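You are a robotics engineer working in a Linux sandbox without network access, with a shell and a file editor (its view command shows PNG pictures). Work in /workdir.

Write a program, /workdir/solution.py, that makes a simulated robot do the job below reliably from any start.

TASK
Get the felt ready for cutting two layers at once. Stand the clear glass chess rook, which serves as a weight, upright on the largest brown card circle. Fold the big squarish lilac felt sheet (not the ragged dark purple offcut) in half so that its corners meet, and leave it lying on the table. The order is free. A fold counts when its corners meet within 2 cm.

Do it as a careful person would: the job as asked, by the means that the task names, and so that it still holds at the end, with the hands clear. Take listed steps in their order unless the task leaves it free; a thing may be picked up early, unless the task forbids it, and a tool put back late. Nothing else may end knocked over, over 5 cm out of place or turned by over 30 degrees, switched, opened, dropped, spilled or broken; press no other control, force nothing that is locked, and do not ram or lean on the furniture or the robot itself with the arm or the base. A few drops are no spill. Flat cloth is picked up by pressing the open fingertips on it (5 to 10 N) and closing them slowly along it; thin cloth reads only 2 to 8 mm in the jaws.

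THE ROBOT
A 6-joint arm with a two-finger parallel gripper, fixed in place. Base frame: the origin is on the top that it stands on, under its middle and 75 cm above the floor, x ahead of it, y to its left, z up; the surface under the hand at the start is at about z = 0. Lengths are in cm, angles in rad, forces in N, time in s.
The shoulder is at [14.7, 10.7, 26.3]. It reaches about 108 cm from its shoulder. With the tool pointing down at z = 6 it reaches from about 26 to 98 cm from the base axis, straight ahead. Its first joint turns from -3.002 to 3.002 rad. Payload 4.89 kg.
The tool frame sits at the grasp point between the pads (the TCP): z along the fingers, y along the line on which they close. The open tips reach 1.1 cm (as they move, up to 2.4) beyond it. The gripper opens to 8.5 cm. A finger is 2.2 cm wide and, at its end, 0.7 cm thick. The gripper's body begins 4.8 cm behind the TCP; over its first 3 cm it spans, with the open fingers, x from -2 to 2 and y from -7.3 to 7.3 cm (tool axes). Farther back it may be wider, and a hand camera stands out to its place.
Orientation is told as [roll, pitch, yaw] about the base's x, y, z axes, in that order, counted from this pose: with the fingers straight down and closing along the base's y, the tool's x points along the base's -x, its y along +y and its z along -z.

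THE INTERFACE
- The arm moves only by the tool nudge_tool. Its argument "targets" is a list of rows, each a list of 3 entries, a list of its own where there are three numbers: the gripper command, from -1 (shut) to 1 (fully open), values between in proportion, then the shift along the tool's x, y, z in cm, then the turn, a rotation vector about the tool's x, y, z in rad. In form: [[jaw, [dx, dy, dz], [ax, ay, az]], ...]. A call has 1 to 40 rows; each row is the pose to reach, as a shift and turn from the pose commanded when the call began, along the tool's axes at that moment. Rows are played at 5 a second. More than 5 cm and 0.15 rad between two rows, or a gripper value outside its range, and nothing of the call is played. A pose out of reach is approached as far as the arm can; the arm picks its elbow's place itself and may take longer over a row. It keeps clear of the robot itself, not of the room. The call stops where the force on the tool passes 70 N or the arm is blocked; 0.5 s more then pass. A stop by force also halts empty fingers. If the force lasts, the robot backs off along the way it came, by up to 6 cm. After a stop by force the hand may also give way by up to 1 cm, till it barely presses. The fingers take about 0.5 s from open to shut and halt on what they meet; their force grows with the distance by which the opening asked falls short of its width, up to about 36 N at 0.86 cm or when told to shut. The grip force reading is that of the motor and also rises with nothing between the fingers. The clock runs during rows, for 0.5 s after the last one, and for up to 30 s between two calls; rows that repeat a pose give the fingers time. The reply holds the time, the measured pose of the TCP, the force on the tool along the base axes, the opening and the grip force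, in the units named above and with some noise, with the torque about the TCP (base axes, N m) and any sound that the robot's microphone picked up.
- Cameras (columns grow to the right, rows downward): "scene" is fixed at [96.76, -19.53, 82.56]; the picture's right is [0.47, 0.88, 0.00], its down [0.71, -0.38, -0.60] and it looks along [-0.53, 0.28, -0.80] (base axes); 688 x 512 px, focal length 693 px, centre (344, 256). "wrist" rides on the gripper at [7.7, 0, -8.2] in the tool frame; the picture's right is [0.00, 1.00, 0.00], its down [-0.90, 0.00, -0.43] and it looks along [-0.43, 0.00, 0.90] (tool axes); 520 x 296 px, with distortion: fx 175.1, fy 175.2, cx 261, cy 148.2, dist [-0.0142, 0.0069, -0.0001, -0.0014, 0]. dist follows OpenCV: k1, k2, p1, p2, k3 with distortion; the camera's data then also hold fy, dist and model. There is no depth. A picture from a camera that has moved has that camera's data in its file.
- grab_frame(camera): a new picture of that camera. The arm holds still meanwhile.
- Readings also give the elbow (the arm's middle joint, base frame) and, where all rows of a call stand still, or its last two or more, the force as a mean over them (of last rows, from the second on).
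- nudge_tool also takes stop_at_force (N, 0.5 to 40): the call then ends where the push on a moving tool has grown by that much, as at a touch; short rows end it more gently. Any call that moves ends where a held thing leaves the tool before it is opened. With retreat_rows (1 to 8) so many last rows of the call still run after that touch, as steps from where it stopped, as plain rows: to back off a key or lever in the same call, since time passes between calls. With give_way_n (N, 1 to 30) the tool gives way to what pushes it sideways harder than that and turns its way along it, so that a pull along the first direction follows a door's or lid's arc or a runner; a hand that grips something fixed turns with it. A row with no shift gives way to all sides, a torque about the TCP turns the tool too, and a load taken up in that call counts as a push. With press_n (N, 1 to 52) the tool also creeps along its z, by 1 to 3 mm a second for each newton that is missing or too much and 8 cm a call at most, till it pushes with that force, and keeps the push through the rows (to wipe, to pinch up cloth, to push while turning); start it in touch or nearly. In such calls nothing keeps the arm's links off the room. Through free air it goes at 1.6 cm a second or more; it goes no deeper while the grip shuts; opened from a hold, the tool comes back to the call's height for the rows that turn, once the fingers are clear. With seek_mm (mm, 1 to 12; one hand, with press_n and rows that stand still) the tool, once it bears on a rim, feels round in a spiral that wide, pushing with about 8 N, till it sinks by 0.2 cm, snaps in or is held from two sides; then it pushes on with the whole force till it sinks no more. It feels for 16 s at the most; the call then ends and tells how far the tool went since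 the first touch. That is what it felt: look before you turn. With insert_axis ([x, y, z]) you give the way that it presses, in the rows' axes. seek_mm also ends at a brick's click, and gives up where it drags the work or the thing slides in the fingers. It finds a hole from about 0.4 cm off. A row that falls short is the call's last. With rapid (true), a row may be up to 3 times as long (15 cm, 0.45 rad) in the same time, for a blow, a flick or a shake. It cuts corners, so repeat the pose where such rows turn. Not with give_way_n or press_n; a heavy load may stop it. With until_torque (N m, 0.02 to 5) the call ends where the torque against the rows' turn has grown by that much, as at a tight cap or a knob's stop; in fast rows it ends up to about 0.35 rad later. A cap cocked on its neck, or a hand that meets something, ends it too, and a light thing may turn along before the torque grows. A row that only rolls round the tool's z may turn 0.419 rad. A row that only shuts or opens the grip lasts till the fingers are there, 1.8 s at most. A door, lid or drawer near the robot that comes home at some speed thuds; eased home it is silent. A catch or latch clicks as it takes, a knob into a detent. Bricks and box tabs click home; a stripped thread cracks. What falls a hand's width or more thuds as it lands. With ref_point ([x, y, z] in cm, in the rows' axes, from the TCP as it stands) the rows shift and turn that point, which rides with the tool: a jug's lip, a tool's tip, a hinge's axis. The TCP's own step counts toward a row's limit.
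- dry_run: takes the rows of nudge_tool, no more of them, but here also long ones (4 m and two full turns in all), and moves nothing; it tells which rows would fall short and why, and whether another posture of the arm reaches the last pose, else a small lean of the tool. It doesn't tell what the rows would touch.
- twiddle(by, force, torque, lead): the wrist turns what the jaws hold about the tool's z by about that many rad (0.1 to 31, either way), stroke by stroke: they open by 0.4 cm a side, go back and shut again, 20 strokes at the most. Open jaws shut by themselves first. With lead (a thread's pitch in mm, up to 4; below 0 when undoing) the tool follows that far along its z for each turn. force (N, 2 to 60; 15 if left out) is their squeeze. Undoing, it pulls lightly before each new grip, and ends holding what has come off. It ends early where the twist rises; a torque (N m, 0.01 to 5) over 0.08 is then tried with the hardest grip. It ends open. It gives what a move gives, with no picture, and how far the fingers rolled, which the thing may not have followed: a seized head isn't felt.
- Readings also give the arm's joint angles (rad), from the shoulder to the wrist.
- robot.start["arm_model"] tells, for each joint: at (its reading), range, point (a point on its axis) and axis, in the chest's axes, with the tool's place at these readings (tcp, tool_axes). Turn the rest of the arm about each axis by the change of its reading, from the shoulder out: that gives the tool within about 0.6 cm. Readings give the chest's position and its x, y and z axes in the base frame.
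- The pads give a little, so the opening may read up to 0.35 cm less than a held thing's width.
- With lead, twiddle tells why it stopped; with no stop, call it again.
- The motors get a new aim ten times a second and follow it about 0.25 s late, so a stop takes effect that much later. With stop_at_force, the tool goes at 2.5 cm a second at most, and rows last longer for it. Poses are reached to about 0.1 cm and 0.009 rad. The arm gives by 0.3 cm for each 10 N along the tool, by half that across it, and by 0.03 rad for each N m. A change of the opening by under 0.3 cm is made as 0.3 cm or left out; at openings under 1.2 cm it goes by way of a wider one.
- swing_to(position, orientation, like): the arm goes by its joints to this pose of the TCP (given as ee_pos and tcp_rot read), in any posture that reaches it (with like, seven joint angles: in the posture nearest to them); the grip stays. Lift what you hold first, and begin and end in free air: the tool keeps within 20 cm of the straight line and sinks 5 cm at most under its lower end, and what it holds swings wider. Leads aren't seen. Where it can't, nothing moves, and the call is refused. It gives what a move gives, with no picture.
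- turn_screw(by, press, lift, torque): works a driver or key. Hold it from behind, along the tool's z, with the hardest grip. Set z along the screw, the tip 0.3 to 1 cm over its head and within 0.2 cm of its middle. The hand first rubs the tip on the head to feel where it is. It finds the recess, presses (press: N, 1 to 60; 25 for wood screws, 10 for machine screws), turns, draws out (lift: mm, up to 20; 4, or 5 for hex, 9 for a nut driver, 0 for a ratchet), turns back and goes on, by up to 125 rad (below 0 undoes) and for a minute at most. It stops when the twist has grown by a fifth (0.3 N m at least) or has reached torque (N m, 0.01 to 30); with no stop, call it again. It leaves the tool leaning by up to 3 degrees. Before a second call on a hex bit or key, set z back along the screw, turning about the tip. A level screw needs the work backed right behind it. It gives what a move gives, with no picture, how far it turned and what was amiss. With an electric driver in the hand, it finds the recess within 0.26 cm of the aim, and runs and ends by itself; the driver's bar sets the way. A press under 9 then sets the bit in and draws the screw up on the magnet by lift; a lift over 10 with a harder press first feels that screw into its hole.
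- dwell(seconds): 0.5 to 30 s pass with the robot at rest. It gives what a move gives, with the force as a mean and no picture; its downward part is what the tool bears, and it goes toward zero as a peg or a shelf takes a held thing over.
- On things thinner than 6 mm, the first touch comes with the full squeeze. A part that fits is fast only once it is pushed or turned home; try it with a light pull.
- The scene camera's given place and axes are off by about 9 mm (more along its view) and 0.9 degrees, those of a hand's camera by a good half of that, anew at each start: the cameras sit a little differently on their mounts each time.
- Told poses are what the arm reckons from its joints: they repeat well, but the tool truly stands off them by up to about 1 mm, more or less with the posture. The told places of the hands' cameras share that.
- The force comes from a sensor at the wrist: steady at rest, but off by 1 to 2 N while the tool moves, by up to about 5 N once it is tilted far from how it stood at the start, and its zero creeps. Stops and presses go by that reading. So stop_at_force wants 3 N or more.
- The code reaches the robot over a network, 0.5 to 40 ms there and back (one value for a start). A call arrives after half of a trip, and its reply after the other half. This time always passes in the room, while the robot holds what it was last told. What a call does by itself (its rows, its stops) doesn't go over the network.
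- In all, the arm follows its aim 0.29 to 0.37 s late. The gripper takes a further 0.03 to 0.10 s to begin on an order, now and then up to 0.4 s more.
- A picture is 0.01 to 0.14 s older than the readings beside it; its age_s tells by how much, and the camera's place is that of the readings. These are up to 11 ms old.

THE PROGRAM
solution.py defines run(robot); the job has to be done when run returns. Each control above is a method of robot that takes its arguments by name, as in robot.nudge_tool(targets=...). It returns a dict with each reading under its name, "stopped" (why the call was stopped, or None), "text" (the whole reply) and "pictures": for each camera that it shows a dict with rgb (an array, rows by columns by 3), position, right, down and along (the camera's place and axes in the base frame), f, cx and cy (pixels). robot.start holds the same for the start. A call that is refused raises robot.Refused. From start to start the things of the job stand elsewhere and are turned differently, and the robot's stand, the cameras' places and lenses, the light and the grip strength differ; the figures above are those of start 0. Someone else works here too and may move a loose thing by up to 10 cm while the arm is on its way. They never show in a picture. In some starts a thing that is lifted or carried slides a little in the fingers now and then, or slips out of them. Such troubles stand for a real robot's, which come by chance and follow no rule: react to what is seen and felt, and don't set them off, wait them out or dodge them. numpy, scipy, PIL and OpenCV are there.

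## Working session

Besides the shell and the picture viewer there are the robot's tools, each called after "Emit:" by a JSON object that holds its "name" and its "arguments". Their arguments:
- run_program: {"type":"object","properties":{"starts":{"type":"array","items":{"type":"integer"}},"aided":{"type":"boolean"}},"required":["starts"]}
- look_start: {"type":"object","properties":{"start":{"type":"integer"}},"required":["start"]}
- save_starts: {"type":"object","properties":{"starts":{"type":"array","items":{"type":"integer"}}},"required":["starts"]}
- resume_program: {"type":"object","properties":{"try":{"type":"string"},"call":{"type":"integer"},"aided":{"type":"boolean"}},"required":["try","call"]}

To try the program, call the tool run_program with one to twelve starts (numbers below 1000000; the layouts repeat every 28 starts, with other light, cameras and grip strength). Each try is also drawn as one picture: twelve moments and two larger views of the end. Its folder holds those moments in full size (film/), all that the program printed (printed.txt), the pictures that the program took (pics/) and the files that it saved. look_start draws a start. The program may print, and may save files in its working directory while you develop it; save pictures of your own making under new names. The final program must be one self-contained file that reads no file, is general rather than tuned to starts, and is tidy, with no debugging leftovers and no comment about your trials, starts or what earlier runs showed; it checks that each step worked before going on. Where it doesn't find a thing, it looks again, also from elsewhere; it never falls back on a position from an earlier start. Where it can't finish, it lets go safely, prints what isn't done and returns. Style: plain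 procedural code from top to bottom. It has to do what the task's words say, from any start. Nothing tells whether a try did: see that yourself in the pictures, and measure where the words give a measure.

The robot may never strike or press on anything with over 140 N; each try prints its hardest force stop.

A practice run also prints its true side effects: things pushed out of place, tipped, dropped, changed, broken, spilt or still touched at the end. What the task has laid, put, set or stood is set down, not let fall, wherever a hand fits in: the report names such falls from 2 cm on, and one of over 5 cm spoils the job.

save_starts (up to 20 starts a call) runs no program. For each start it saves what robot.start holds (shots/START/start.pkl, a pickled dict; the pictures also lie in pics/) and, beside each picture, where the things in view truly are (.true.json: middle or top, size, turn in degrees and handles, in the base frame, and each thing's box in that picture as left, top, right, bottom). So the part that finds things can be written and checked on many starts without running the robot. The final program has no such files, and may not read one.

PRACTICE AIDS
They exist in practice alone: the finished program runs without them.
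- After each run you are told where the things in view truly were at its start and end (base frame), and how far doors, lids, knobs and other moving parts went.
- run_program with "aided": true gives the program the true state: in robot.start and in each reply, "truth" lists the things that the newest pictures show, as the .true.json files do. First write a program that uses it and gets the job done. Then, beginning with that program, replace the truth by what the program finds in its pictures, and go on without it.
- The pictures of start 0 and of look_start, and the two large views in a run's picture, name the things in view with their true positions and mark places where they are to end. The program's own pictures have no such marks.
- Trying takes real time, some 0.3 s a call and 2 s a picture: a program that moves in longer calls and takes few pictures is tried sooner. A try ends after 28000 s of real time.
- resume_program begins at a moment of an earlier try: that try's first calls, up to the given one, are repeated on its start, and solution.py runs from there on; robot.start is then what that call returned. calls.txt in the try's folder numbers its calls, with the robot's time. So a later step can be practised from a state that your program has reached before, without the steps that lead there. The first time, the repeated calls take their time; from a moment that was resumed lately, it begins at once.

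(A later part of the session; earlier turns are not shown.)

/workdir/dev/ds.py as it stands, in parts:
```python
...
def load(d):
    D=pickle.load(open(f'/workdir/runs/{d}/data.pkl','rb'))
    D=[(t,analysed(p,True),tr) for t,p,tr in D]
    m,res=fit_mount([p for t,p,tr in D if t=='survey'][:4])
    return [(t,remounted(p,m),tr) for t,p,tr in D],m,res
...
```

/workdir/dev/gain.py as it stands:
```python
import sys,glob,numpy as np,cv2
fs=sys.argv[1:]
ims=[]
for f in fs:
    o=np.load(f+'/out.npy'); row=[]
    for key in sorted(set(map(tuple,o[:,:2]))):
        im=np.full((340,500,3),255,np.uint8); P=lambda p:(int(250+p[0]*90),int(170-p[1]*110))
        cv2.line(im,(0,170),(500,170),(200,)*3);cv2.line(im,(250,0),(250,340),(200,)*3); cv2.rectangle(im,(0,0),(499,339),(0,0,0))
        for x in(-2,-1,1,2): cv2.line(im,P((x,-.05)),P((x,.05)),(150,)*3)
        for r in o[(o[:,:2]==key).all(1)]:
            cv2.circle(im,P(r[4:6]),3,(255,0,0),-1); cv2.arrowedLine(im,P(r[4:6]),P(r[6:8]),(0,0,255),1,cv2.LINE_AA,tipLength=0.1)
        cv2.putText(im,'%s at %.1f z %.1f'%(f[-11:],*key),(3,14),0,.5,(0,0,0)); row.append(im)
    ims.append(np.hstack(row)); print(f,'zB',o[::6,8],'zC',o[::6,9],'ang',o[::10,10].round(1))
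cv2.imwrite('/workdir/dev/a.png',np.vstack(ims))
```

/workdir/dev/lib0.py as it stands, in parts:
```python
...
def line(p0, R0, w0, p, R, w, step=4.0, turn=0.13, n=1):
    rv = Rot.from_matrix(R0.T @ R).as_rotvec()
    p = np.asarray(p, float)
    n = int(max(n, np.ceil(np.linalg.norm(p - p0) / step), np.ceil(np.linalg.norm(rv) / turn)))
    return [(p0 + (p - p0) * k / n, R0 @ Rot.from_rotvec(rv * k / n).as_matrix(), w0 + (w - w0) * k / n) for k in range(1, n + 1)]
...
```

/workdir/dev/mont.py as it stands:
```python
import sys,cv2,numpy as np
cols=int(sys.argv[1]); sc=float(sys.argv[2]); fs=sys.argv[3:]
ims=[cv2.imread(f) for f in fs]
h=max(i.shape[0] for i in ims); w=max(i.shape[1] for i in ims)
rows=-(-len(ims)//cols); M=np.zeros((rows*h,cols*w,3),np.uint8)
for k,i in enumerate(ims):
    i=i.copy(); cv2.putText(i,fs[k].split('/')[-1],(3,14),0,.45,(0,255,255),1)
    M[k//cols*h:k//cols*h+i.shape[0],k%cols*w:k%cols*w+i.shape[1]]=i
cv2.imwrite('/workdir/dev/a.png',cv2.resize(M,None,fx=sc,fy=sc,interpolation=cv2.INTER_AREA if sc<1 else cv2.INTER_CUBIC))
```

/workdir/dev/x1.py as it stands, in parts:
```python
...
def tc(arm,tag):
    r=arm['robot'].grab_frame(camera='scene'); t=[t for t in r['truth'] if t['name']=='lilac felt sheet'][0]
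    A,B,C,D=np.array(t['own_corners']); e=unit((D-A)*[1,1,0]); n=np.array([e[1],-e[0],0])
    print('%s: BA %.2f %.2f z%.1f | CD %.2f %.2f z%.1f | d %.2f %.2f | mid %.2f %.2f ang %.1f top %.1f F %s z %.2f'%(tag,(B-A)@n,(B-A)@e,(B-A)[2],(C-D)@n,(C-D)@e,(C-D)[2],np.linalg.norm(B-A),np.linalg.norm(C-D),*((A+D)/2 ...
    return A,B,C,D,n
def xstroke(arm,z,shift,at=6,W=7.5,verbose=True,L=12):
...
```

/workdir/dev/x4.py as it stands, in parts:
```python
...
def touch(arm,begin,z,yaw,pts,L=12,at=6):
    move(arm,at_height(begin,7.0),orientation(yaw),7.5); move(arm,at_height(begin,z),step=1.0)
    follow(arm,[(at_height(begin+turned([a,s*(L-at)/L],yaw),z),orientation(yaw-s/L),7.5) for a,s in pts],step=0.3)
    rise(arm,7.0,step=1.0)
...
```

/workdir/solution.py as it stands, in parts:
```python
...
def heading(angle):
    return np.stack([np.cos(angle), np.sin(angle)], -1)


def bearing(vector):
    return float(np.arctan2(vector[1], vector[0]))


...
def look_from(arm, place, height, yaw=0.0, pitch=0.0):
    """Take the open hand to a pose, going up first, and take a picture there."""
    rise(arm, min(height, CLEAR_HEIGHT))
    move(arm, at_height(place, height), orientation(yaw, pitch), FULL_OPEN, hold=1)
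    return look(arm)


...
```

Emit:
{"name": "run_program", "arguments": {"starts": [27,8,9,26,4,22], "aided": true}}

```text
start 27: the program ran to its end; ended at 376 s after 265 calls; force stops 0; side effects: none; picture: runs/026_start27/film.png
truly, at the start (base frame, cm): glass chess rook middle [72.2, 3.7, 2.6], turned -15.0 degrees; large card circle middle [40.0, 0.0, 0.0], its own corners [[34.3, -5.7, 0.0], [45.7, -5.7, 0.0], [45.7, 5.7, 0.0], [34.3, 5.7, 0.0]], 100% lying open; lilac felt sheet middle [67.1, 1.0, 0.1], its own corners [[56.0, -8.5, 0.1], [77.6, -10.7, 0.2], [80.3, 10.1, 0.1], [53.8, 9.5, 0.1]], 100% lying open; craft table top [41.0, -30.8, 0.0], turned 0.0 degrees
truly, at the end (base frame, cm): glass chess rook middle [39.6, 0.1, 2.5], turned -15.0 degrees; large card circle middle [40.0, 0.0, 0.0], its own corners [[34.3, -5.7, 0.0], [45.7, -5.7, 0.0], [45.7, 5.7, 0.0], [34.3, 5.7, 0.0]], 100% lying open; lilac felt sheet middle [61.6, 1.0, 0.8], its own corners [[57.6, -9.0, 0.1], [57.1, -10.4, 0.5], [54.5, 10.1, 0.3], [54.0, 8.8, 0.1]], 52% lying open; craft table top [41.0, -30.8, 0.0], turned 0.0 degrees; pencil pot middle [46.5, -16.0, 4.5], turned 0.0 degrees; framed magnet board middle [32.0, -24.5, 6.4], turned 0.0 degrees; thread spool middle [57.7, -16.3, 2.4], turned 0.0 degrees; thread spool middle [55.5, -20.7, 2.4], turned 0.0 degrees; thread spool middle [62.7, -16.3, 2.4], turned 0.0 degrees; brass pattern weight middle [38.1, -29.0, 0.5], turned 14.0 degrees; thread spool middle [60.5, -20.7, 2.4], turned 0.0 degrees; wooden spool tray middle [61.0, -18.5, 1.1], turned 2.0 degrees; thread spool middle [65.5, -20.7, 2.4], turned 0.0 degrees; pincushion middle [21.6, -31.1, 1.7], turned 0.0 degrees
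5:1.63/1.51 3:1.69/1.63 4:1.64/1.54 3:1.67/1.54

start 8: the program ran to its end; ended at 358 s after 252 calls; force stops 0; side effects: none; picture: runs/026_start8/film.png
truly, at the start (base frame, cm): glass chess rook middle [59.9, 0.1, 2.6], turned -17.0 degrees; large card circle middle [40.0, 0.0, 0.0], its own corners [[34.3, -5.7, 0.0], [45.7, -5.7, 0.0], [45.7, 5.7, 0.0], [34.3, 5.7, 0.0]], 100% lying open; lilac felt sheet middle [67.0, 1.0, 0.1], its own corners [[56.0, -8.5, 0.1], [77.6, -10.7, 0.2], [80.2, 10.2, 0.1], [53.7, 9.4, 0.1]], 100% lying open; thread spool middle [57.7, -16.3, 2.4], turned 0.0 degrees; thread spool middle [62.7, -16.3, 2.4], turned 0.0 degrees; thread spool middle [60.5, -20.7, 2.4], turned 0.0 degrees; thread spool middle [55.5, -20.7, 2.4], turned 0.0 degrees; pencil pot middle [46.5, -16.0, 4.5], turned 0.0 degrees; thread spool middle [65.5, -20.7, 2.4], turned 0.0 degrees; wooden spool tray middle [61.0, -18.5, 1.1], turned 2.0 degrees; button tin lid middle [78.5, -18.0, 3.6], turned 0.0 degrees; button tin middle [78.5, -18.0, 1.9], turned 0.0 degrees; button middle [71.3, -28.3, 0.9], turned 30.0 degrees; button dish middle [72.0, -29.5, 1.2], turned 0.0 degrees; button middle [71.3, -30.7, 0.9], turned 60.0 degrees; button middle [73.4, -29.5, 0.9], turned 0.0 degrees
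truly, at the end (base frame, cm): glass chess rook middle [39.9, 0.0, 2.5], turned -16.0 degrees; large card circle middle [40.0, 0.0, 0.0], its own corners [[34.3, -5.7, 0.0], [45.7, -5.7, 0.0], [45.7, 5.7, 0.0], [34.3, 5.7, 0.0]], 100% lying open; lilac felt sheet middle [61.8, 1.3, 0.8], its own corners [[57.3, -8.5, 0.1], [56.9, -10.0, 0.8], [54.9, 10.5, 0.3], [54.6, 9.4, 0.1]], 53% lying open; pencil pot middle [46.5, -16.0, 4.5], turned 0.0 degrees; framed magnet board middle [32.0, -24.5, 6.4], turned 0.0 degrees; thread spool middle [57.7, -16.3, 2.4], turned 0.0 degrees; thread spool middle [55.5, -20.7, 2.4], turned 0.0 degrees; thread spool middle [62.7, -16.3, 2.4], turned 0.0 degrees; wooden spool tray middle [61.0, -18.5, 1.1], turned 2.0 degrees; thread spool middle [60.5, -20.7, 2.4], turned 0.0 degrees; bead-head pin middle [20.6, -29.9, 5.0], turned 0.0 degrees; bead-head pin middle [19.9, -31.2, 5.3], turned 0.0 degrees; thread spool middle [65.5, -20.7, 2.4], turned 0.0 degrees; pincushion middle [21.6, -31.1, 1.7], turned 0.0 degrees
truly, parts that move: presser foot lever turns from 0 (shut) to 60 (open) degrees: 0 at the start, 0 to 0 on the way, 0 at the end
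4:1.66/1.60 3:1.69/1.60 4:1.59/1.52 3:1.69/1.70

start 9: the program ran to its end; ended at 451 s after 332 calls; force stops 0; side effects: none; picture: runs/026_start9/film.png
truly, at the start (base frame, cm): glass chess rook middle [56.0, 4.7, 2.6], turned -135.0 degrees; large card circle middle [40.0, 0.0, 0.0], its own corners [[34.3, -5.7, 0.0], [45.7, -5.7, 0.0], [45.7, 5.7, 0.0], [34.3, 5.7, 0.0]], 100% lying open; lilac felt sheet middle [67.0, 1.0, 0.1], its own corners [[55.9, -8.5, 0.1], [77.5, -10.9, 0.2], [80.2, 10.0, 0.1], [53.7, 9.5, 0.1]], 100% lying open; craft table top [41.0, -30.8, 0.0], turned 0.0 degrees
truly, at the end (base frame, cm): glass chess rook middle [39.8, 0.0, 2.5], turned -131.0 degrees; large card circle middle [40.0, 0.0, 0.0], its own corners [[34.3, -5.7, 0.0], [45.7, -5.7, 0.0], [45.7, 5.7, 0.0], [34.3, 5.7, 0.0]], 100% lying open; lilac felt sheet middle [62.4, 0.6, 0.8], its own corners [[58.2, -9.4, 0.1], [57.8, -10.8, 0.7], [55.3, 9.6, 0.3], [54.8, 8.4, 0.1]], 53% lying open; craft table top [41.0, -30.8, 0.0], turned 0.0 degrees; pencil pot middle [46.5, -16.0, 4.5], turned 0.0 degrees; framed magnet board middle [32.0, -24.5, 6.4], turned 0.0 degrees; thread spool middle [57.7, -16.3, 2.4], turned 0.0 degrees; thread spool middle [55.5, -20.7, 2.4], turned 0.0 degrees; thread spool middle [62.7, -16.3, 2.4], turned 0.0 degrees; brass pattern weight middle [38.1, -29.0, 0.5], turned 14.0 degrees; thread spool middle [60.5, -20.7, 2.4], turned 0.0 degrees; wooden spool tray middle [61.0, -18.5, 1.1], turned 2.0 degrees; thread spool middle [65.5, -20.7, 2.4], turned 0.0 degrees
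10:1.86/1.72 5:1.73/1.55 3:1.66/1.55 4:1.66/1.57

start 26: the program ran to its end; ended at 342 s after 224 calls; force stops 0; side effects: none; picture: runs/026_start26/film.png
truly, at the start (base frame, cm): glass chess rook middle [57.0, 8.0, 2.6], turned -20.0 degrees; large card circle middle [40.0, 0.0, 0.0], its own corners [[34.3, -5.7, 0.0], [45.7, -5.7, 0.0], [45.7, 5.7, 0.0], [34.3, 5.7, 0.0]], 100% lying open; lilac felt sheet middle [66.9, 1.0, 0.1], its own corners [[55.9, -8.6, 0.1], [77.5, -10.7, 0.2], [80.1, 10.2, 0.1], [53.6, 9.4, 0.1]], 100% lying open; craft table top [41.0, -30.8, 0.0], turned 0.0 degrees; pencil pot middle [46.5, -16.0, 4.5], turned 0.0 degrees; thread spool middle [55.5, -20.7, 2.4], turned 0.0 degrees; framed magnet board middle [32.0, -24.5, 6.4], turned 0.0 degrees; thread spool middle [60.5, -20.7, 2.4], turned 0.0 degrees; brass pattern weight middle [38.1, -29.0, 0.5], turned 14.0 degrees; wooden stuffing stick middle [54.7, -41.5, 0.9], turned -18.0 degrees; thread spool middle [57.7, -16.3, 2.4], turned 0.0 degrees; dome magnet middle [28.8, -26.1, 4.1], turned 0.0 degrees; thread spool middle [65.5, -20.7, 2.4], turned 0.0 degrees; small card circle middle [51.1, -45.4, 0.3], its own corners [[49.7, -46.8, 0.3], [52.5, -46.8, 0.3], [52.5, -44.1, 0.3], [49.7, -44.1, 0.3]], 100% lying open; bead-head pin middle [23.2, -30.1, 5.8], turned 0.0 degrees; thread spool middle [62.7, -16.3, 2.4], turned 0.0 degrees
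truly, at the end (base frame, cm): glass chess rook middle [39.9, -0.1, 2.5], turned -22.0 degrees; large card circle middle [40.0, 0.0, 0.0], its own corners [[34.3, -5.7, 0.0], [45.7, -5.7, 0.0], [45.7, 5.7, 0.0], [34.3, 5.7, 0.0]], 100% lying open; lilac felt sheet middle [63.8, 0.9, 0.8], its own corners [[59.2, -9.0, 0.1], [58.6, -10.1, 0.9], [57.2, 10.2, 0.3], [56.6, 9.0, 0.1]], 53% lying open; craft table top [41.0, -30.8, 0.0], turned 0.0 degrees; pencil pot middle [46.5, -16.0, 4.5], turned 0.0 degrees; framed magnet board middle [32.0, -24.5, 6.4], turned 0.0 degrees; thread spool middle [57.7, -16.3, 2.4], turned 0.0 degrees; dome magnet middle [28.8, -26.1, 4.1], turned 0.0 degrees; thread spool middle [55.5, -20.7, 2.4], turned 0.0 degrees; crystal magnet middle [26.1, -26.2, 2.8], turned 0.0 degrees; bead-head pin middle [23.5, -28.3, 4.8], turned 0.0 degrees; bead-head pin middle [23.4, -29.3, 5.4], turned 0.0 degrees; thread spool middle [62.7, -16.3, 2.4], turned 0.0 degrees; bead-head pin middle [23.2, -30.1, 5.8], turned 0.0 degrees; brass pattern weight middle [38.1, -29.0, 0.5], turned 14.0 degrees; thread spool middle [60.5, -20.7, 2.4], turned 0.0 degrees
6:1.77/1.76 2:1.66/1.58 1:1.57/1.49 1:1.58/1.49

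start 4: the program ran to its end; ended at 272 s after 185 calls; force stops 0; side effects: none; picture: runs/026_start4/film.png
truly, at the start (base frame, cm): glass chess rook middle [79.2, 6.7, 2.6], turned 165.0 degrees; large card circle middle [40.0, 0.0, 0.0], its own corners [[34.3, -5.7, 0.0], [45.7, -5.7, 0.0], [45.7, 5.7, 0.0], [34.3, 5.7, 0.0]], 100% lying open; lilac felt sheet middle [67.0, 1.0, 0.1], its own corners [[56.0, -8.6, 0.1], [77.6, -10.7, 0.2], [80.2, 10.2, 0.1], [53.7, 9.4, 0.1]], 100% lying open; craft table top [41.0, -30.8, 0.0], turned 0.0 degrees; framed magnet board middle [32.0, -24.5, 6.4], turned 0.0 degrees; bead-head pin middle [22.0, -31.3, 5.9], turned 0.0 degrees; bead-head pin middle [23.5, -28.3, 4.8], turned 0.0 degrees; bead-head pin middle [21.9, -30.0, 5.4], turned 0.0 degrees; dome magnet middle [28.8, -26.1, 4.1], turned 0.0 degrees; bead-head pin middle [21.7, -32.7, 5.2], turned 0.0 degrees; bead-head pin middle [20.6, -29.9, 5.0], turned 0.0 degrees; bead-head pin middle [20.8, -31.4, 5.0], turned 0.0 degrees; bead-head pin middle [19.9, -31.2, 5.3], turned 0.0 degrees; bead-head pin middle [21.5, -27.4, 3.9], turned 0.0 degrees; bead-head pin middle [20.4, -30.5, 4.6], turned 0.0 degrees; crystal magnet middle [26.1, -26.2, 2.8], turned 0.0 degrees
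truly, at the end (base frame, cm): glass chess rook middle [39.2, -0.1, 2.5], turned 165.0 degrees; large card circle middle [40.0, 0.0, 0.0], its own corners [[34.3, -5.7, 0.0], [45.7, -5.7, 0.0], [45.7, 5.7, 0.0], [34.3, 5.7, 0.0]], 100% lying open; lilac felt sheet middle [62.3, 1.0, 0.8], its own corners [[57.5, -8.5, 0.1], [57.2, -10.1, 0.5], [55.7, 10.4, 0.3], [55.4, 9.5, 0.1]], 53% lying open; pencil pot middle [46.5, -16.0, 4.5], turned 0.0 degrees; framed magnet board middle [32.0, -24.5, 6.4], turned 0.0 degrees; thread spool middle [57.7, -16.3, 2.4], turned 0.0 degrees; thread spool middle [55.5, -20.7, 2.4], turned 0.0 degrees; thread spool middle [62.7, -16.3, 2.4], turned 0.0 degrees; wooden spool tray middle [61.0, -18.5, 1.1], turned 2.0 degrees; thread spool middle [60.5, -20.7, 2.4], turned 0.0 degrees; bead-head pin middle [21.9, -30.0, 5.4], turned 0.0 degrees; bead-head pin middle [20.6, -29.9, 5.0], turned 0.0 degrees; bead-head pin middle [20.8, -31.4, 5.0], turned 0.0 degrees; bead-head pin middle [19.9, -31.2, 5.3], turned 0.0 degrees; thread spool middle [65.5, -20.7, 2.4], turned 0.0 degrees; pincushion middle [21.6, -31.1, 1.7], turned 0.0 degrees
truly, parts that move: presser foot lever turns from 0 (shut) to 60 (open) degrees: 0 at the start, 0 to 0 on the way, 0 at the end; presser foot slides from 0 (shut) to 9 (open) mm: 0 at the start, 0 to 0 on the way, 0 at the end
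2:1.65/1.68 1:1.6/1.68 2:1.64/1.60 2:1.67/1.68

start 22: the program ran to its end; ended at 322 s after 230 calls; force stops 0; side effects: none; picture: runs/026_start22/film.png
truly, at the start (base frame, cm): glass chess rook middle [57.9, 5.4, 2.6], turned -123.0 degrees; large card circle middle [35.0, 0.0, 0.0], its own corners [[29.3, -5.7, 0.0], [40.7, -5.7, 0.0], [40.7, 5.7, 0.0], [29.3, 5.7, 0.0]], 100% lying open; lilac felt sheet middle [62.2, 1.1, 0.1], its own corners [[51.1, -8.3, 0.1], [72.6, -10.8, 0.2], [75.5, 10.1, 0.1], [49.0, 9.6, 0.1]], 100% lying open
truly, at the end (base frame, cm): glass chess rook middle [34.7, -0.2, 2.5], turned -125.0 degrees; large card circle middle [35.0, 0.0, 0.0], its own corners [[29.3, -5.8, 0.0], [40.7, -5.7, 0.0], [40.7, 5.7, 0.0], [29.2, 5.7, 0.0]], 100% lying open; lilac felt sheet middle [56.9, 1.0, 0.8], its own corners [[52.2, -8.7, 0.1], [51.5, -10.0, 0.6], [50.4, 10.6, 0.4], [50.0, 9.2, 0.1]], 52% lying open; pencil pot middle [41.5, -16.0, 4.5], turned 0.0 degrees; thread spool middle [52.7, -16.3, 2.4], turned 0.0 degrees; framed magnet board middle [27.0, -24.5, 6.4], turned 0.0 degrees; thread spool middle [50.5, -20.7, 2.4], turned 0.0 degrees; thread spool middle [57.7, -16.3, 2.4], turned 0.0 degrees; thread spool middle [55.5, -20.7, 2.4], turned 0.0 degrees; wooden spool tray middle [56.0, -18.5, 1.1], turned 2.0 degrees; thread spool middle [60.5, -20.7, 2.4], turned 0.0 degrees
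truly, parts that move: presser foot slides from 0 (shut) to 9 (open) mm: 0 at the start, 0 to 0 on the way, 0 at the end
5:1.69/1.64 3:1.67/1.60 1:1.64/1.54 3:1.63/1.56
```

```bash
cd /workdir; for d in runs/026_*; do echo "== $d"; sed -E 's/.*(pinch [0-9.]+)/\1/; s/q1.00 //g' $d/trace.txt | cut -c1-330 | head -4; done
```

```text
== runs/026_start22
{'a': 1}
pinch 0.24 | turn True | [0.43 3.76] | st [-1.05 -1.4 ] | [2.25 1.57] | st [ 1.1 -0.3] | [1.84 1.37] | st [ 0.72 -0.08] | [1.75 1.45] | st [ 0.83 -0.19] | [1.77 1.49] | st [ 1.12 -0.33] | [1.69 1.45] | 
 5:1.69/1.64
[1.68 1.43] | st [ 1.28 -1.41] | [2.41 0.39] | st [0.15 0.85] | [1.49 1.69] | st [-0.  -0.2] | [1.82 1.25] | st [0.64 0.08] | [1.67 1.41] | 
== runs/026_start26
{'lose': 25}
pinch 0.23 | turn True | [1.23 3.06] | st [-0.15 -1.3 ] | [2.43 1.52] | st [ 1.4  -0.35] | [2.11 1.38] | st [ 1.6  -0.32] | [2.   1.52] | st [ 1.65 -0.68] | [1.89 0.95] | st [ 1.4  -0.09] | [1.81 1.16] | st [ 1.3  -0.24] | [1.77 1.17] | 
 6:1.77/1.76
[1.82 1.14] | st [0.23 1.35] | [1.62 2.35] | st [ 0.3  -0.85] | [1.66 1.51] | st [ 0.35 -0.25] | [1.66 1.46] | 
== runs/026_start27
{'lose': 28}
pinch 0.27 | turn False | [1.22 5.18] | st [-2.75 -1.35] | [2.17 1.22] | st [1.   0.05] | [1.81 1.47] | st [ 0.72 -0.24] | [1.72 1.56] | st [ 0.83 -0.41] | [1.73 1.34] | st [ 0.8  -0.21] | [1.63 1.25] | 
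 5:1.63/1.51
[1.61 1.28] | st [-1.69 -0.87] | [2.76 1.3 ] | st [1.7  0.15] | [1.68 1.46] | st [ 0.25 -0.1 ] | [1.72 1.44] | st [ 0.48 -0.16] | [1.69 1.35] | 
== runs/026_start4
{'lose': 26}
pinch 0.24 | turn False | q0.98 [4.82 3.09] | st [-3.    1.15] | q0.99 [1.9  0.88] | st [0.45 0.3 ] | q0.99 [1.65 1.23] | 
 2:1.65/1.68
q0.99 [1.66 1.22] | st [-1.96  1.33] | q0.99 [4.07 2.79] | st [ 2.9 -1. ] | [1.6  1.53] | 
== runs/026_start8
{'a': 1}
pinch 0.32 | turn True | q0.97 [1.39 3.09] | st [-1.7  -0.45] | [2.03 1.24] | st [ 0.95 -0.05] | [1.82 1.26] | st [ 0.64 -0.  ] | [1.75 1.22] | st [ 0.8 -0. ] | [1.66 1.3 ] | 
 4:1.66/1.60
q0.99 [1.66 1.29] | st [ 0.19 -0.84] | [2.32 0.47] | st [0.45 0.85] | [1.69 1.4 ] | st [ 0.3 -0.1] | [1.75 1.17] | st [0.48 0.08] | [1.69 1.24] | 
== runs/026_start9
{'a': 1}
pinch 0.24 | turn True | [1.27 4.8 ] | st [-1. -2.] | q0.99 [2.53 2.28] | st [ 1.15 -0.9 ] | q0.99 [2.28 1.82] | st [ 1.76 -0.88] | [2.13 1.78] | st [ 1.7  -1.13] | [1.99 1.43] | st [ 1.6  -0.95] | [1.96 1.35] | st [ 1.45 -0.9 ] | [1.94 1.08] | st [ 1.4  -0.64] | [1.95 1.14] | st [ 1.35 -0.58] | [1.86 1.26] | st [ 1.25 -0.68] | 
 10:1.86/1.72
[1.85 1.13] | st [-1.66 -0.39] | q0.98 [1.92 1.01] | st [0.65 0.35] | [1.76 1.66] | st [ 0.45 -0.3 ] | q0.99 [1.7  1.57] | st [ 0.48 -0.32] | q0.99 [1.8  1.16] | st [0.66 0.04] | [1.78 1.27] | st [0.76 0.02] | q0.99 [1.73 1.49] | 
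```

```bash
cd /workdir && grep -n grab runs/026_start9/calls.txt | awk '{printf "%s(%s) ", $1,$2}' | sed -E 's/[0-9]+://g' | cut -c1-500; (cat src/p*.py dev/x1.py; echo "SEED=4;N=42;KINDS=[4,5,6]"; cat dev/x4.py; cat <<'E'
def exp(arm):
    xstroke(arm,3.3,[1.2,0],at=9)
    xstroke(arm,3.0,[1.2,0],at=7.5)
    xstroke(arm,2.5,[1.2,0],at=6)
    m=np.array([55.5,0])
    look_from(arm,m+[0,0],5.5,2.8); look_from(arm,m+[0,0],8.5,1.4)
E
) > solution.py
```

```text
2(3.3) 4(4.3) 6(7.7) 8(11.1) 10(14.5) 12(18.8) 14(21.0) 17(25.2) 19(27.3) 27(41.5) 29(43.6) 31(44.6) 34(48.2) 36(50.0) 46(72.7) 48(75.0) 50(76.6) 56(89.3) 58(91.6) 60(93.2) 66(102.6) 68(104.9) 70(106.5) 76(116.2) 78(118.4) 80(120.0) 86(129.7) 88(131.9) 90(133.5) 96(142.8) 98(145.0) 100(146.6) 106(155.9) 108(158.2) 110(159.9) 116(169.4) 118(171.6) 120(173.2) 126(182.5) 128(184.7) 130(186.3) 136(195.8) 138(198.0) 140(199.6) 146(208.7) 148(211.0) 150(212.6) 151(214.4) 153(215.8) 155(218.1) 157(219.
```

Emit:
{"name": "resume_program", "arguments": {"try": "026_start9", "call": 60, "aided": true}}

```text
start 9: the program ran to its end; ended at 121 s after 27 calls; force stops 0; side effects: none; picture: runs/027_start9/film.png
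truly, at the start (base frame, cm): glass chess rook middle [56.0, 4.7, 2.6], turned -135.0 degrees; large card circle middle [40.0, 0.0, 0.0], its own corners [[34.3, -5.7, 0.0], [45.7, -5.7, 0.0], [45.7, 5.7, 0.0], [34.3, 5.7, 0.0]], 100% lying open; lilac felt sheet middle [67.0, 1.0, 0.1], its own corners [[55.9, -8.5, 0.1], [77.5, -10.9, 0.2], [80.2, 10.0, 0.1], [53.7, 9.5, 0.1]], 100% lying open; craft table top [41.0, -30.8, 0.0], turned 0.0 degrees
truly, at the end (base frame, cm): glass chess rook middle [39.8, 0.0, 2.5], turned -131.0 degrees; large card circle middle [40.0, 0.0, 0.0], its own corners [[34.3, -5.7, 0.0], [45.7, -5.7, 0.0], [45.7, 5.7, 0.0], [34.3, 5.7, 0.0]], 100% lying open; lilac felt sheet middle [61.3, 1.2, 0.9], its own corners [[57.6, -9.2, 0.1], [55.1, -9.1, 0.5], [55.1, 11.5, 0.3], [54.1, 8.6, 0.1]], 52% lying open; craft table top [41.0, -30.8, 0.0], turned 0.0 degrees; thread spool middle [57.7, -16.3, 2.4], turned 0.0 degrees; thread spool middle [62.7, -16.3, 2.4], turned 0.0 degrees; pencil pot middle [46.5, -16.0, 4.5], turned 0.0 degrees; wooden spool tray middle [61.0, -18.5, 1.1], turned 2.0 degrees; thread spool middle [55.5, -20.7, 2.4], turned 0.0 degrees; thread spool middle [60.5, -20.7, 2.4], turned 0.0 degrees; thread spool middle [65.5, -20.7, 2.4], turned 0.0 degrees; button tin lid middle [78.5, -18.0, 3.6], turned 0.0 degrees; button tin middle [78.5, -18.0, 1.9], turned 0.0 degrees; button middle [71.3, -28.3, 0.9], turned 30.0 degrees; framed magnet board middle [32.0, -24.5, 6.4], turned 0.0 degrees; button dish middle [72.0, -29.5, 1.2], turned 0.0 degrees
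pre: BA -2.27 -0.20 z0.5 | CD 0.57 2.03 z0.2 | d 2.33 2.12 | mid 55.50 -0.25 ang 10.1 top 3.1 F [-0.3, 0.1, -0.1] z 8.43
 down: BA -2.55 -0.05 z1.1 | CD 0.39 2.17 z0.3 | d 2.78 2.22 | mid 55.50 -0.25 ang 10.1 top 2.6 F [-0.5, 0.4, 0.3] z 3.34
 moved: BA -1.55 -0.12 z1.5 | CD 1.50 2.06 z0.6 | d 2.16 2.62 | mid 55.55 -0.25 ang 10.4 top 2.6 F [-0.5, 0.1, 0.4] z 3.25
z3.3 at9 [1.2 0. ]: BA -2.40 0.24 z0.4 | CD 1.03 2.25 z0.2 | d 2.44 2.48 | mid 55.55 -0.25 ang 10.4 top 3.0 F [0.2, 0.3, -0.4] z 8.55
 down: BA -2.58 0.36 z0.4 | CD 0.95 2.47 z0.2 | d 2.63 2.66 | mid 55.50 -0.25 ang 10.1 top 2.7 F [-0.1, 0.2, 0.4] z 2.95
 moved: BA -1.77 0.33 z0.8 | CD 1.96 2.38 z0.3 | d 1.97 3.10 | mid 55.65 -0.25 ang 10.4 top 2.6 F [-0.3, -0.4, -0.1] z 3.01
z3.0 at8 [1.2 0. ]: BA -2.34 0.52 z0.4 | CD 1.36 2.50 z0.2 | d 2.44 2.85 | mid 55.60 -0.25 ang 10.1 top 3.0 F [-0.2, 0.3, -0.7] z 8.51
 down: BA -2.34 0.52 z0.1 | CD 1.38 2.60 z0.2 | d 2.40 2.95 | mid 55.60 -0.25 ang 10.1 top 2.8 F [-0.2, -0.3, 0.6] z 2.52
 moved: BA -1.65 0.43 z0.2 | CD 2.33 2.50 z0.2 | d 1.71 3.42 | mid 55.85 -0.30 ang 11.1 top 2.5 F [-0.5, 0.1, -0.3] z 2.44
z2.5 at6 [1.2 0. ]: BA -2.43 0.58 z0.4 | CD 1.54 2.65 z0.2 | d 2.53 3.07 | mid 55.85 -0.30 ang 11.1 top 3.0 F [-0.1, 0.2, -0.8] z 8.57
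```

```bash
cd /workdir && d=$(ls -d runs/* | tail -1); python dev/mont.py 2 1.4 $(ls $d/pics/*wrist.png | tail -2)
```

```text
(no output)
```

View /workdir/dev/a.png

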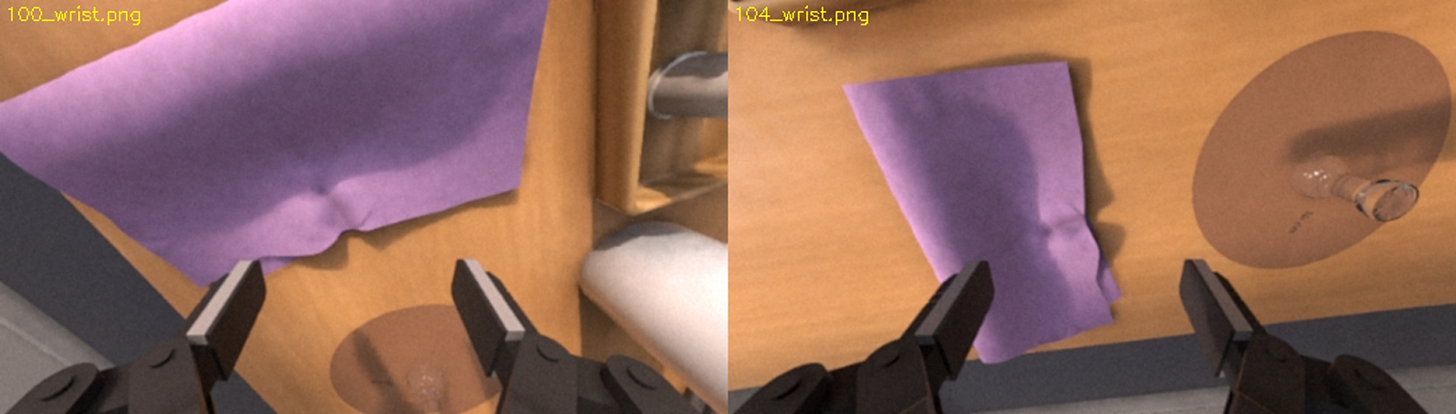

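```bash
cd /workdir && sed -i "s/    return A,B,C,D,n/    arm['top']=t['top_z']\n    return A,B,C,D,n/" dev/x1.py && cat > dev/x5.py <<'E'
def compound(arm,kind,sh):
    A,B,C,D,n=arm['c']; yaw=bearing(n)-0.14; edge=(B+C)[:2]/2; h=heading(yaw); a,s=sh
    push=min(0,a-abs(s)-0.4)
    if kind==7: touch(arm,edge+h*(8.8-a/4),arm['top']+0.4,yaw,[(push,0),(a,s)],at=8.8)
    if kind==8: touch(arm,edge+h*(7.8-a/4),arm['top']-0.1,yaw,[(push,0),(a,s)],at=7.8)
    if kind==9:
        if push<-0.1: touch(arm,edge+h*8.8,arm['top']+0.4,yaw,[(push,0)])
        touch(arm,edge+h*(5.5+push),2.5,yaw,[(a-push,s)],at=5.5)
    arm['c']=tc(arm,'k%d %s'%(kind,sh))
E
(cat src/p*.py dev/x1.py; echo "SEED=5;N=30;KINDS=[7,8,9]"; cat dev/x4.py dev/x5.py) > solution.py
```

```text
(no output)
```

Emit:
{"name": "resume_program", "arguments": {"try": "026_start9", "call": 50, "aided": true}}

```text
start 9: the program ran to its end; ended at 273 s after 175 calls; force stops 0; side effects: none; picture: runs/028_start9/film.png
truly, at the start (base frame, cm): glass chess rook middle [56.0, 4.7, 2.6], turned -135.0 degrees; large card circle middle [40.0, 0.0, 0.0], its own corners [[34.3, -5.7, 0.0], [45.7, -5.7, 0.0], [45.7, 5.7, 0.0], [34.3, 5.7, 0.0]], 100% lying open; lilac felt sheet middle [67.0, 1.0, 0.1], its own corners [[55.9, -8.5, 0.1], [77.5, -10.9, 0.2], [80.2, 10.0, 0.1], [53.7, 9.5, 0.1]], 100% lying open; craft table top [41.0, -30.8, 0.0], turned 0.0 degrees
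truly, at the end (base frame, cm): glass chess rook middle [39.8, 0.0, 2.5], turned -131.0 degrees; large card circle middle [40.0, 0.0, 0.0], its own corners [[34.3, -5.7, 0.0], [45.7, -5.7, 0.0], [45.7, 5.7, 0.0], [34.3, 5.7, 0.0]], 100% lying open; lilac felt sheet middle [61.9, 0.9, 1.0], its own corners [[57.9, -9.3, 0.1], [57.8, -10.4, 0.1], [54.9, 9.9, 0.2], [54.1, 8.5, 0.1]], 52% lying open; thread spool middle [62.7, -16.3, 2.4], turned 0.0 degrees; thread spool middle [57.7, -16.3, 2.4], turned 0.0 degrees; wooden spool tray middle [61.0, -18.5, 1.1], turned 2.0 degrees; thread spool middle [60.5, -20.7, 2.4], turned 0.0 degrees; thread spool middle [65.5, -20.7, 2.4], turned 0.0 degrees; thread spool middle [55.5, -20.7, 2.4], turned 0.0 degrees; button tin lid middle [78.5, -18.0, 3.6], turned 0.0 degrees; button tin middle [78.5, -18.0, 1.9], turned 0.0 degrees; button middle [71.3, -28.3, 0.9], turned 30.0 degrees; button dish middle [72.0, -29.5, 1.2], turned 0.0 degrees; button middle [73.4, -29.5, 0.9], turned 0.0 degrees; button middle [71.3, -30.7, 0.9], turned 60.0 degrees; framed magnet board middle [32.0, -24.5, 6.4], turned 0.0 degrees
```

```bash
cd /workdir && d=$(ls -d runs/* | tail -1); python dev/gain.py $d; head -10 $d/trace.txt | sed 's/ F .*//'; grep -o "top ..." $d/trace.txt | cut -c5- | tr '\n' ' '
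```

```text
runs/028_start9 zB [0.1 0.4 0.5 0.5 0.4] zC [0.1 0.3 0.3 0.3 0.3] ang [ 9.8 11.7 11.4]
pre: BA -0.97 0.87 z0.0 | CD 3.90 2.69 z0.0 | d 1.30 4.74 | mid 55.50 -0.25 ang 9.5 top 4.4
k7 [-0.59 -1.62]: BA -2.84 0.59 z0.0 | CD 0.66 2.63 z0.0 | d 2.90 2.71 | mid 55.55 -0.25 ang 9.8 top 4.1
k8 [ 1.34 -1.77]: BA -3.19 -0.24 z0.2 | CD -0.94 2.10 z0.1 | d 3.21 2.30 | mid 55.60 -0.30 ang 10.2 top 3.8
k9 [ 1.29 -0.83]: BA -2.96 -0.56 z0.3 | CD -1.21 1.66 z0.0 | d 3.02 2.05 | mid 55.70 -0.35 ang 10.8 top 3.9
k7 [ 1.96 -0.89]: BA -2.82 -0.87 z0.3 | CD -1.44 1.51 z0.0 | d 2.97 2.08 | mid 55.75 -0.40 ang 11.1 top 3.8
k8 [1.25 0.58]: BA -3.26 0.03 z0.2 | CD -0.58 2.25 z0.1 | d 3.26 2.33 | mid 55.75 -0.40 ang 11.1 top 3.7
k9 [ 2.36 -1.26]: BA 0.29 -1.59 z0.0 | CD 0.86 0.74 z0.1 | d 1.62 1.14 | mid 55.80 -0.40 ang 11.4 top 3.8
k7 [-0.76  0.9 ]: BA -2.35 -0.54 z0.3 | CD -0.25 1.79 z0.2 | d 2.44 1.81 | mid 55.80 -0.40 ang 11.4 top 3.6
k8 [ 2.17 -0.04]: BA -0.46 -0.72 z0.0 | CD 1.54 1.52 z0.1 | d 0.85 2.17 | mid 55.85 -0.40 ang 11.7 top 3.6
k9 [-0.7  -0.53]: BA -1.17 -1.19 z0.5 | CD 0.15 1.20 z0.2 | d 1.74 1.22 | mid 55.85 -0.40 ang 11.7 top 3.4
4.4 4.1 3.8 3.9 3.8 3.7 3.8 3.6 3.6 3.4 3.3 3.3 3.3 3.2 3.2 3.2 3.2 3.2 3.2 3.2 3.2 3.1 3.2 3.1 3.2 3.1 3.1 3.1 3.1 3.1 3.1 
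```

View /workdir/dev/a.png

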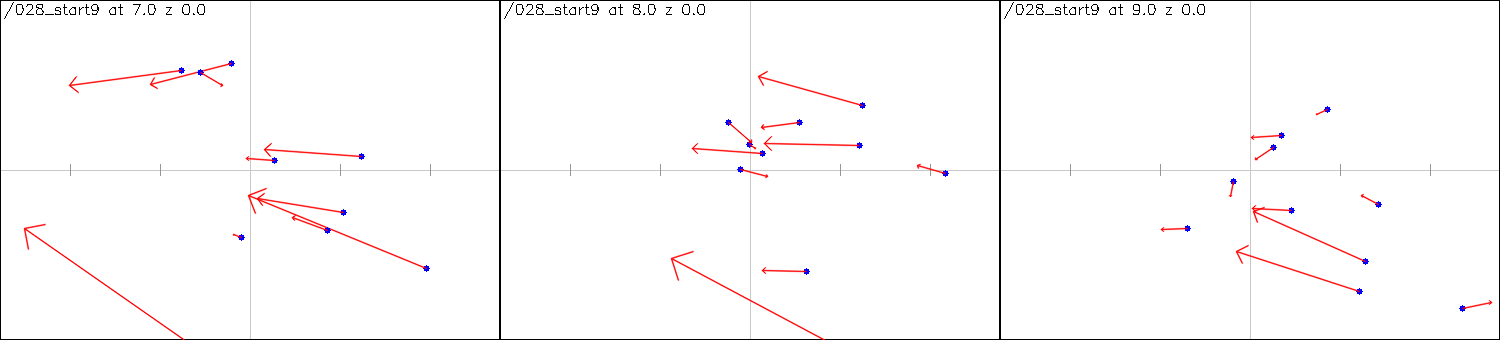

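```bash
cd /workdir && cat > dev/wells.py <<'E'
import sys,glob,numpy as np,cv2
ims=[]
for f in sorted(glob.glob('runs/*/out.npy'))[int(sys.argv[1]):]:
    o=np.load(f); im=np.full((330,500,3),255,np.uint8); P=lambda p:(int(250+p[0]*95),int(200-p[1]*110))
    cv2.line(im,(0,200),(500,200),(200,)*3);cv2.line(im,(250,0),(250,340),(200,)*3); cv2.rectangle(im,(0,0),(499,329),(0,0,0))
    for x in(-2,-1,1,2): cv2.line(im,P((x,-.05)),P((x,.05)),(150,)*3)
    for r in o:
        a,b=r[2:4]+r[4:6],r[2:4]+r[6:8]
        cv2.line(im,P(a),P(b),(0,0,255) if r[4]>0 else (0,160,0),1,cv2.LINE_AA); cv2.circle(im,P(b),3,(255,0,0),-1)
    cv2.putText(im,f[5:16],(3,14),0,.5,(0,0,0)); ims.append(im)
while len(ims)%3: ims.append(ims[0]*0+255)
cv2.imwrite('/workdir/dev/a.png',np.vstack([np.hstack(ims[k:k+3]) for k in range(0,len(ims),3)]))
E
python dev/wells.py 0
```

```text
(no output)
```

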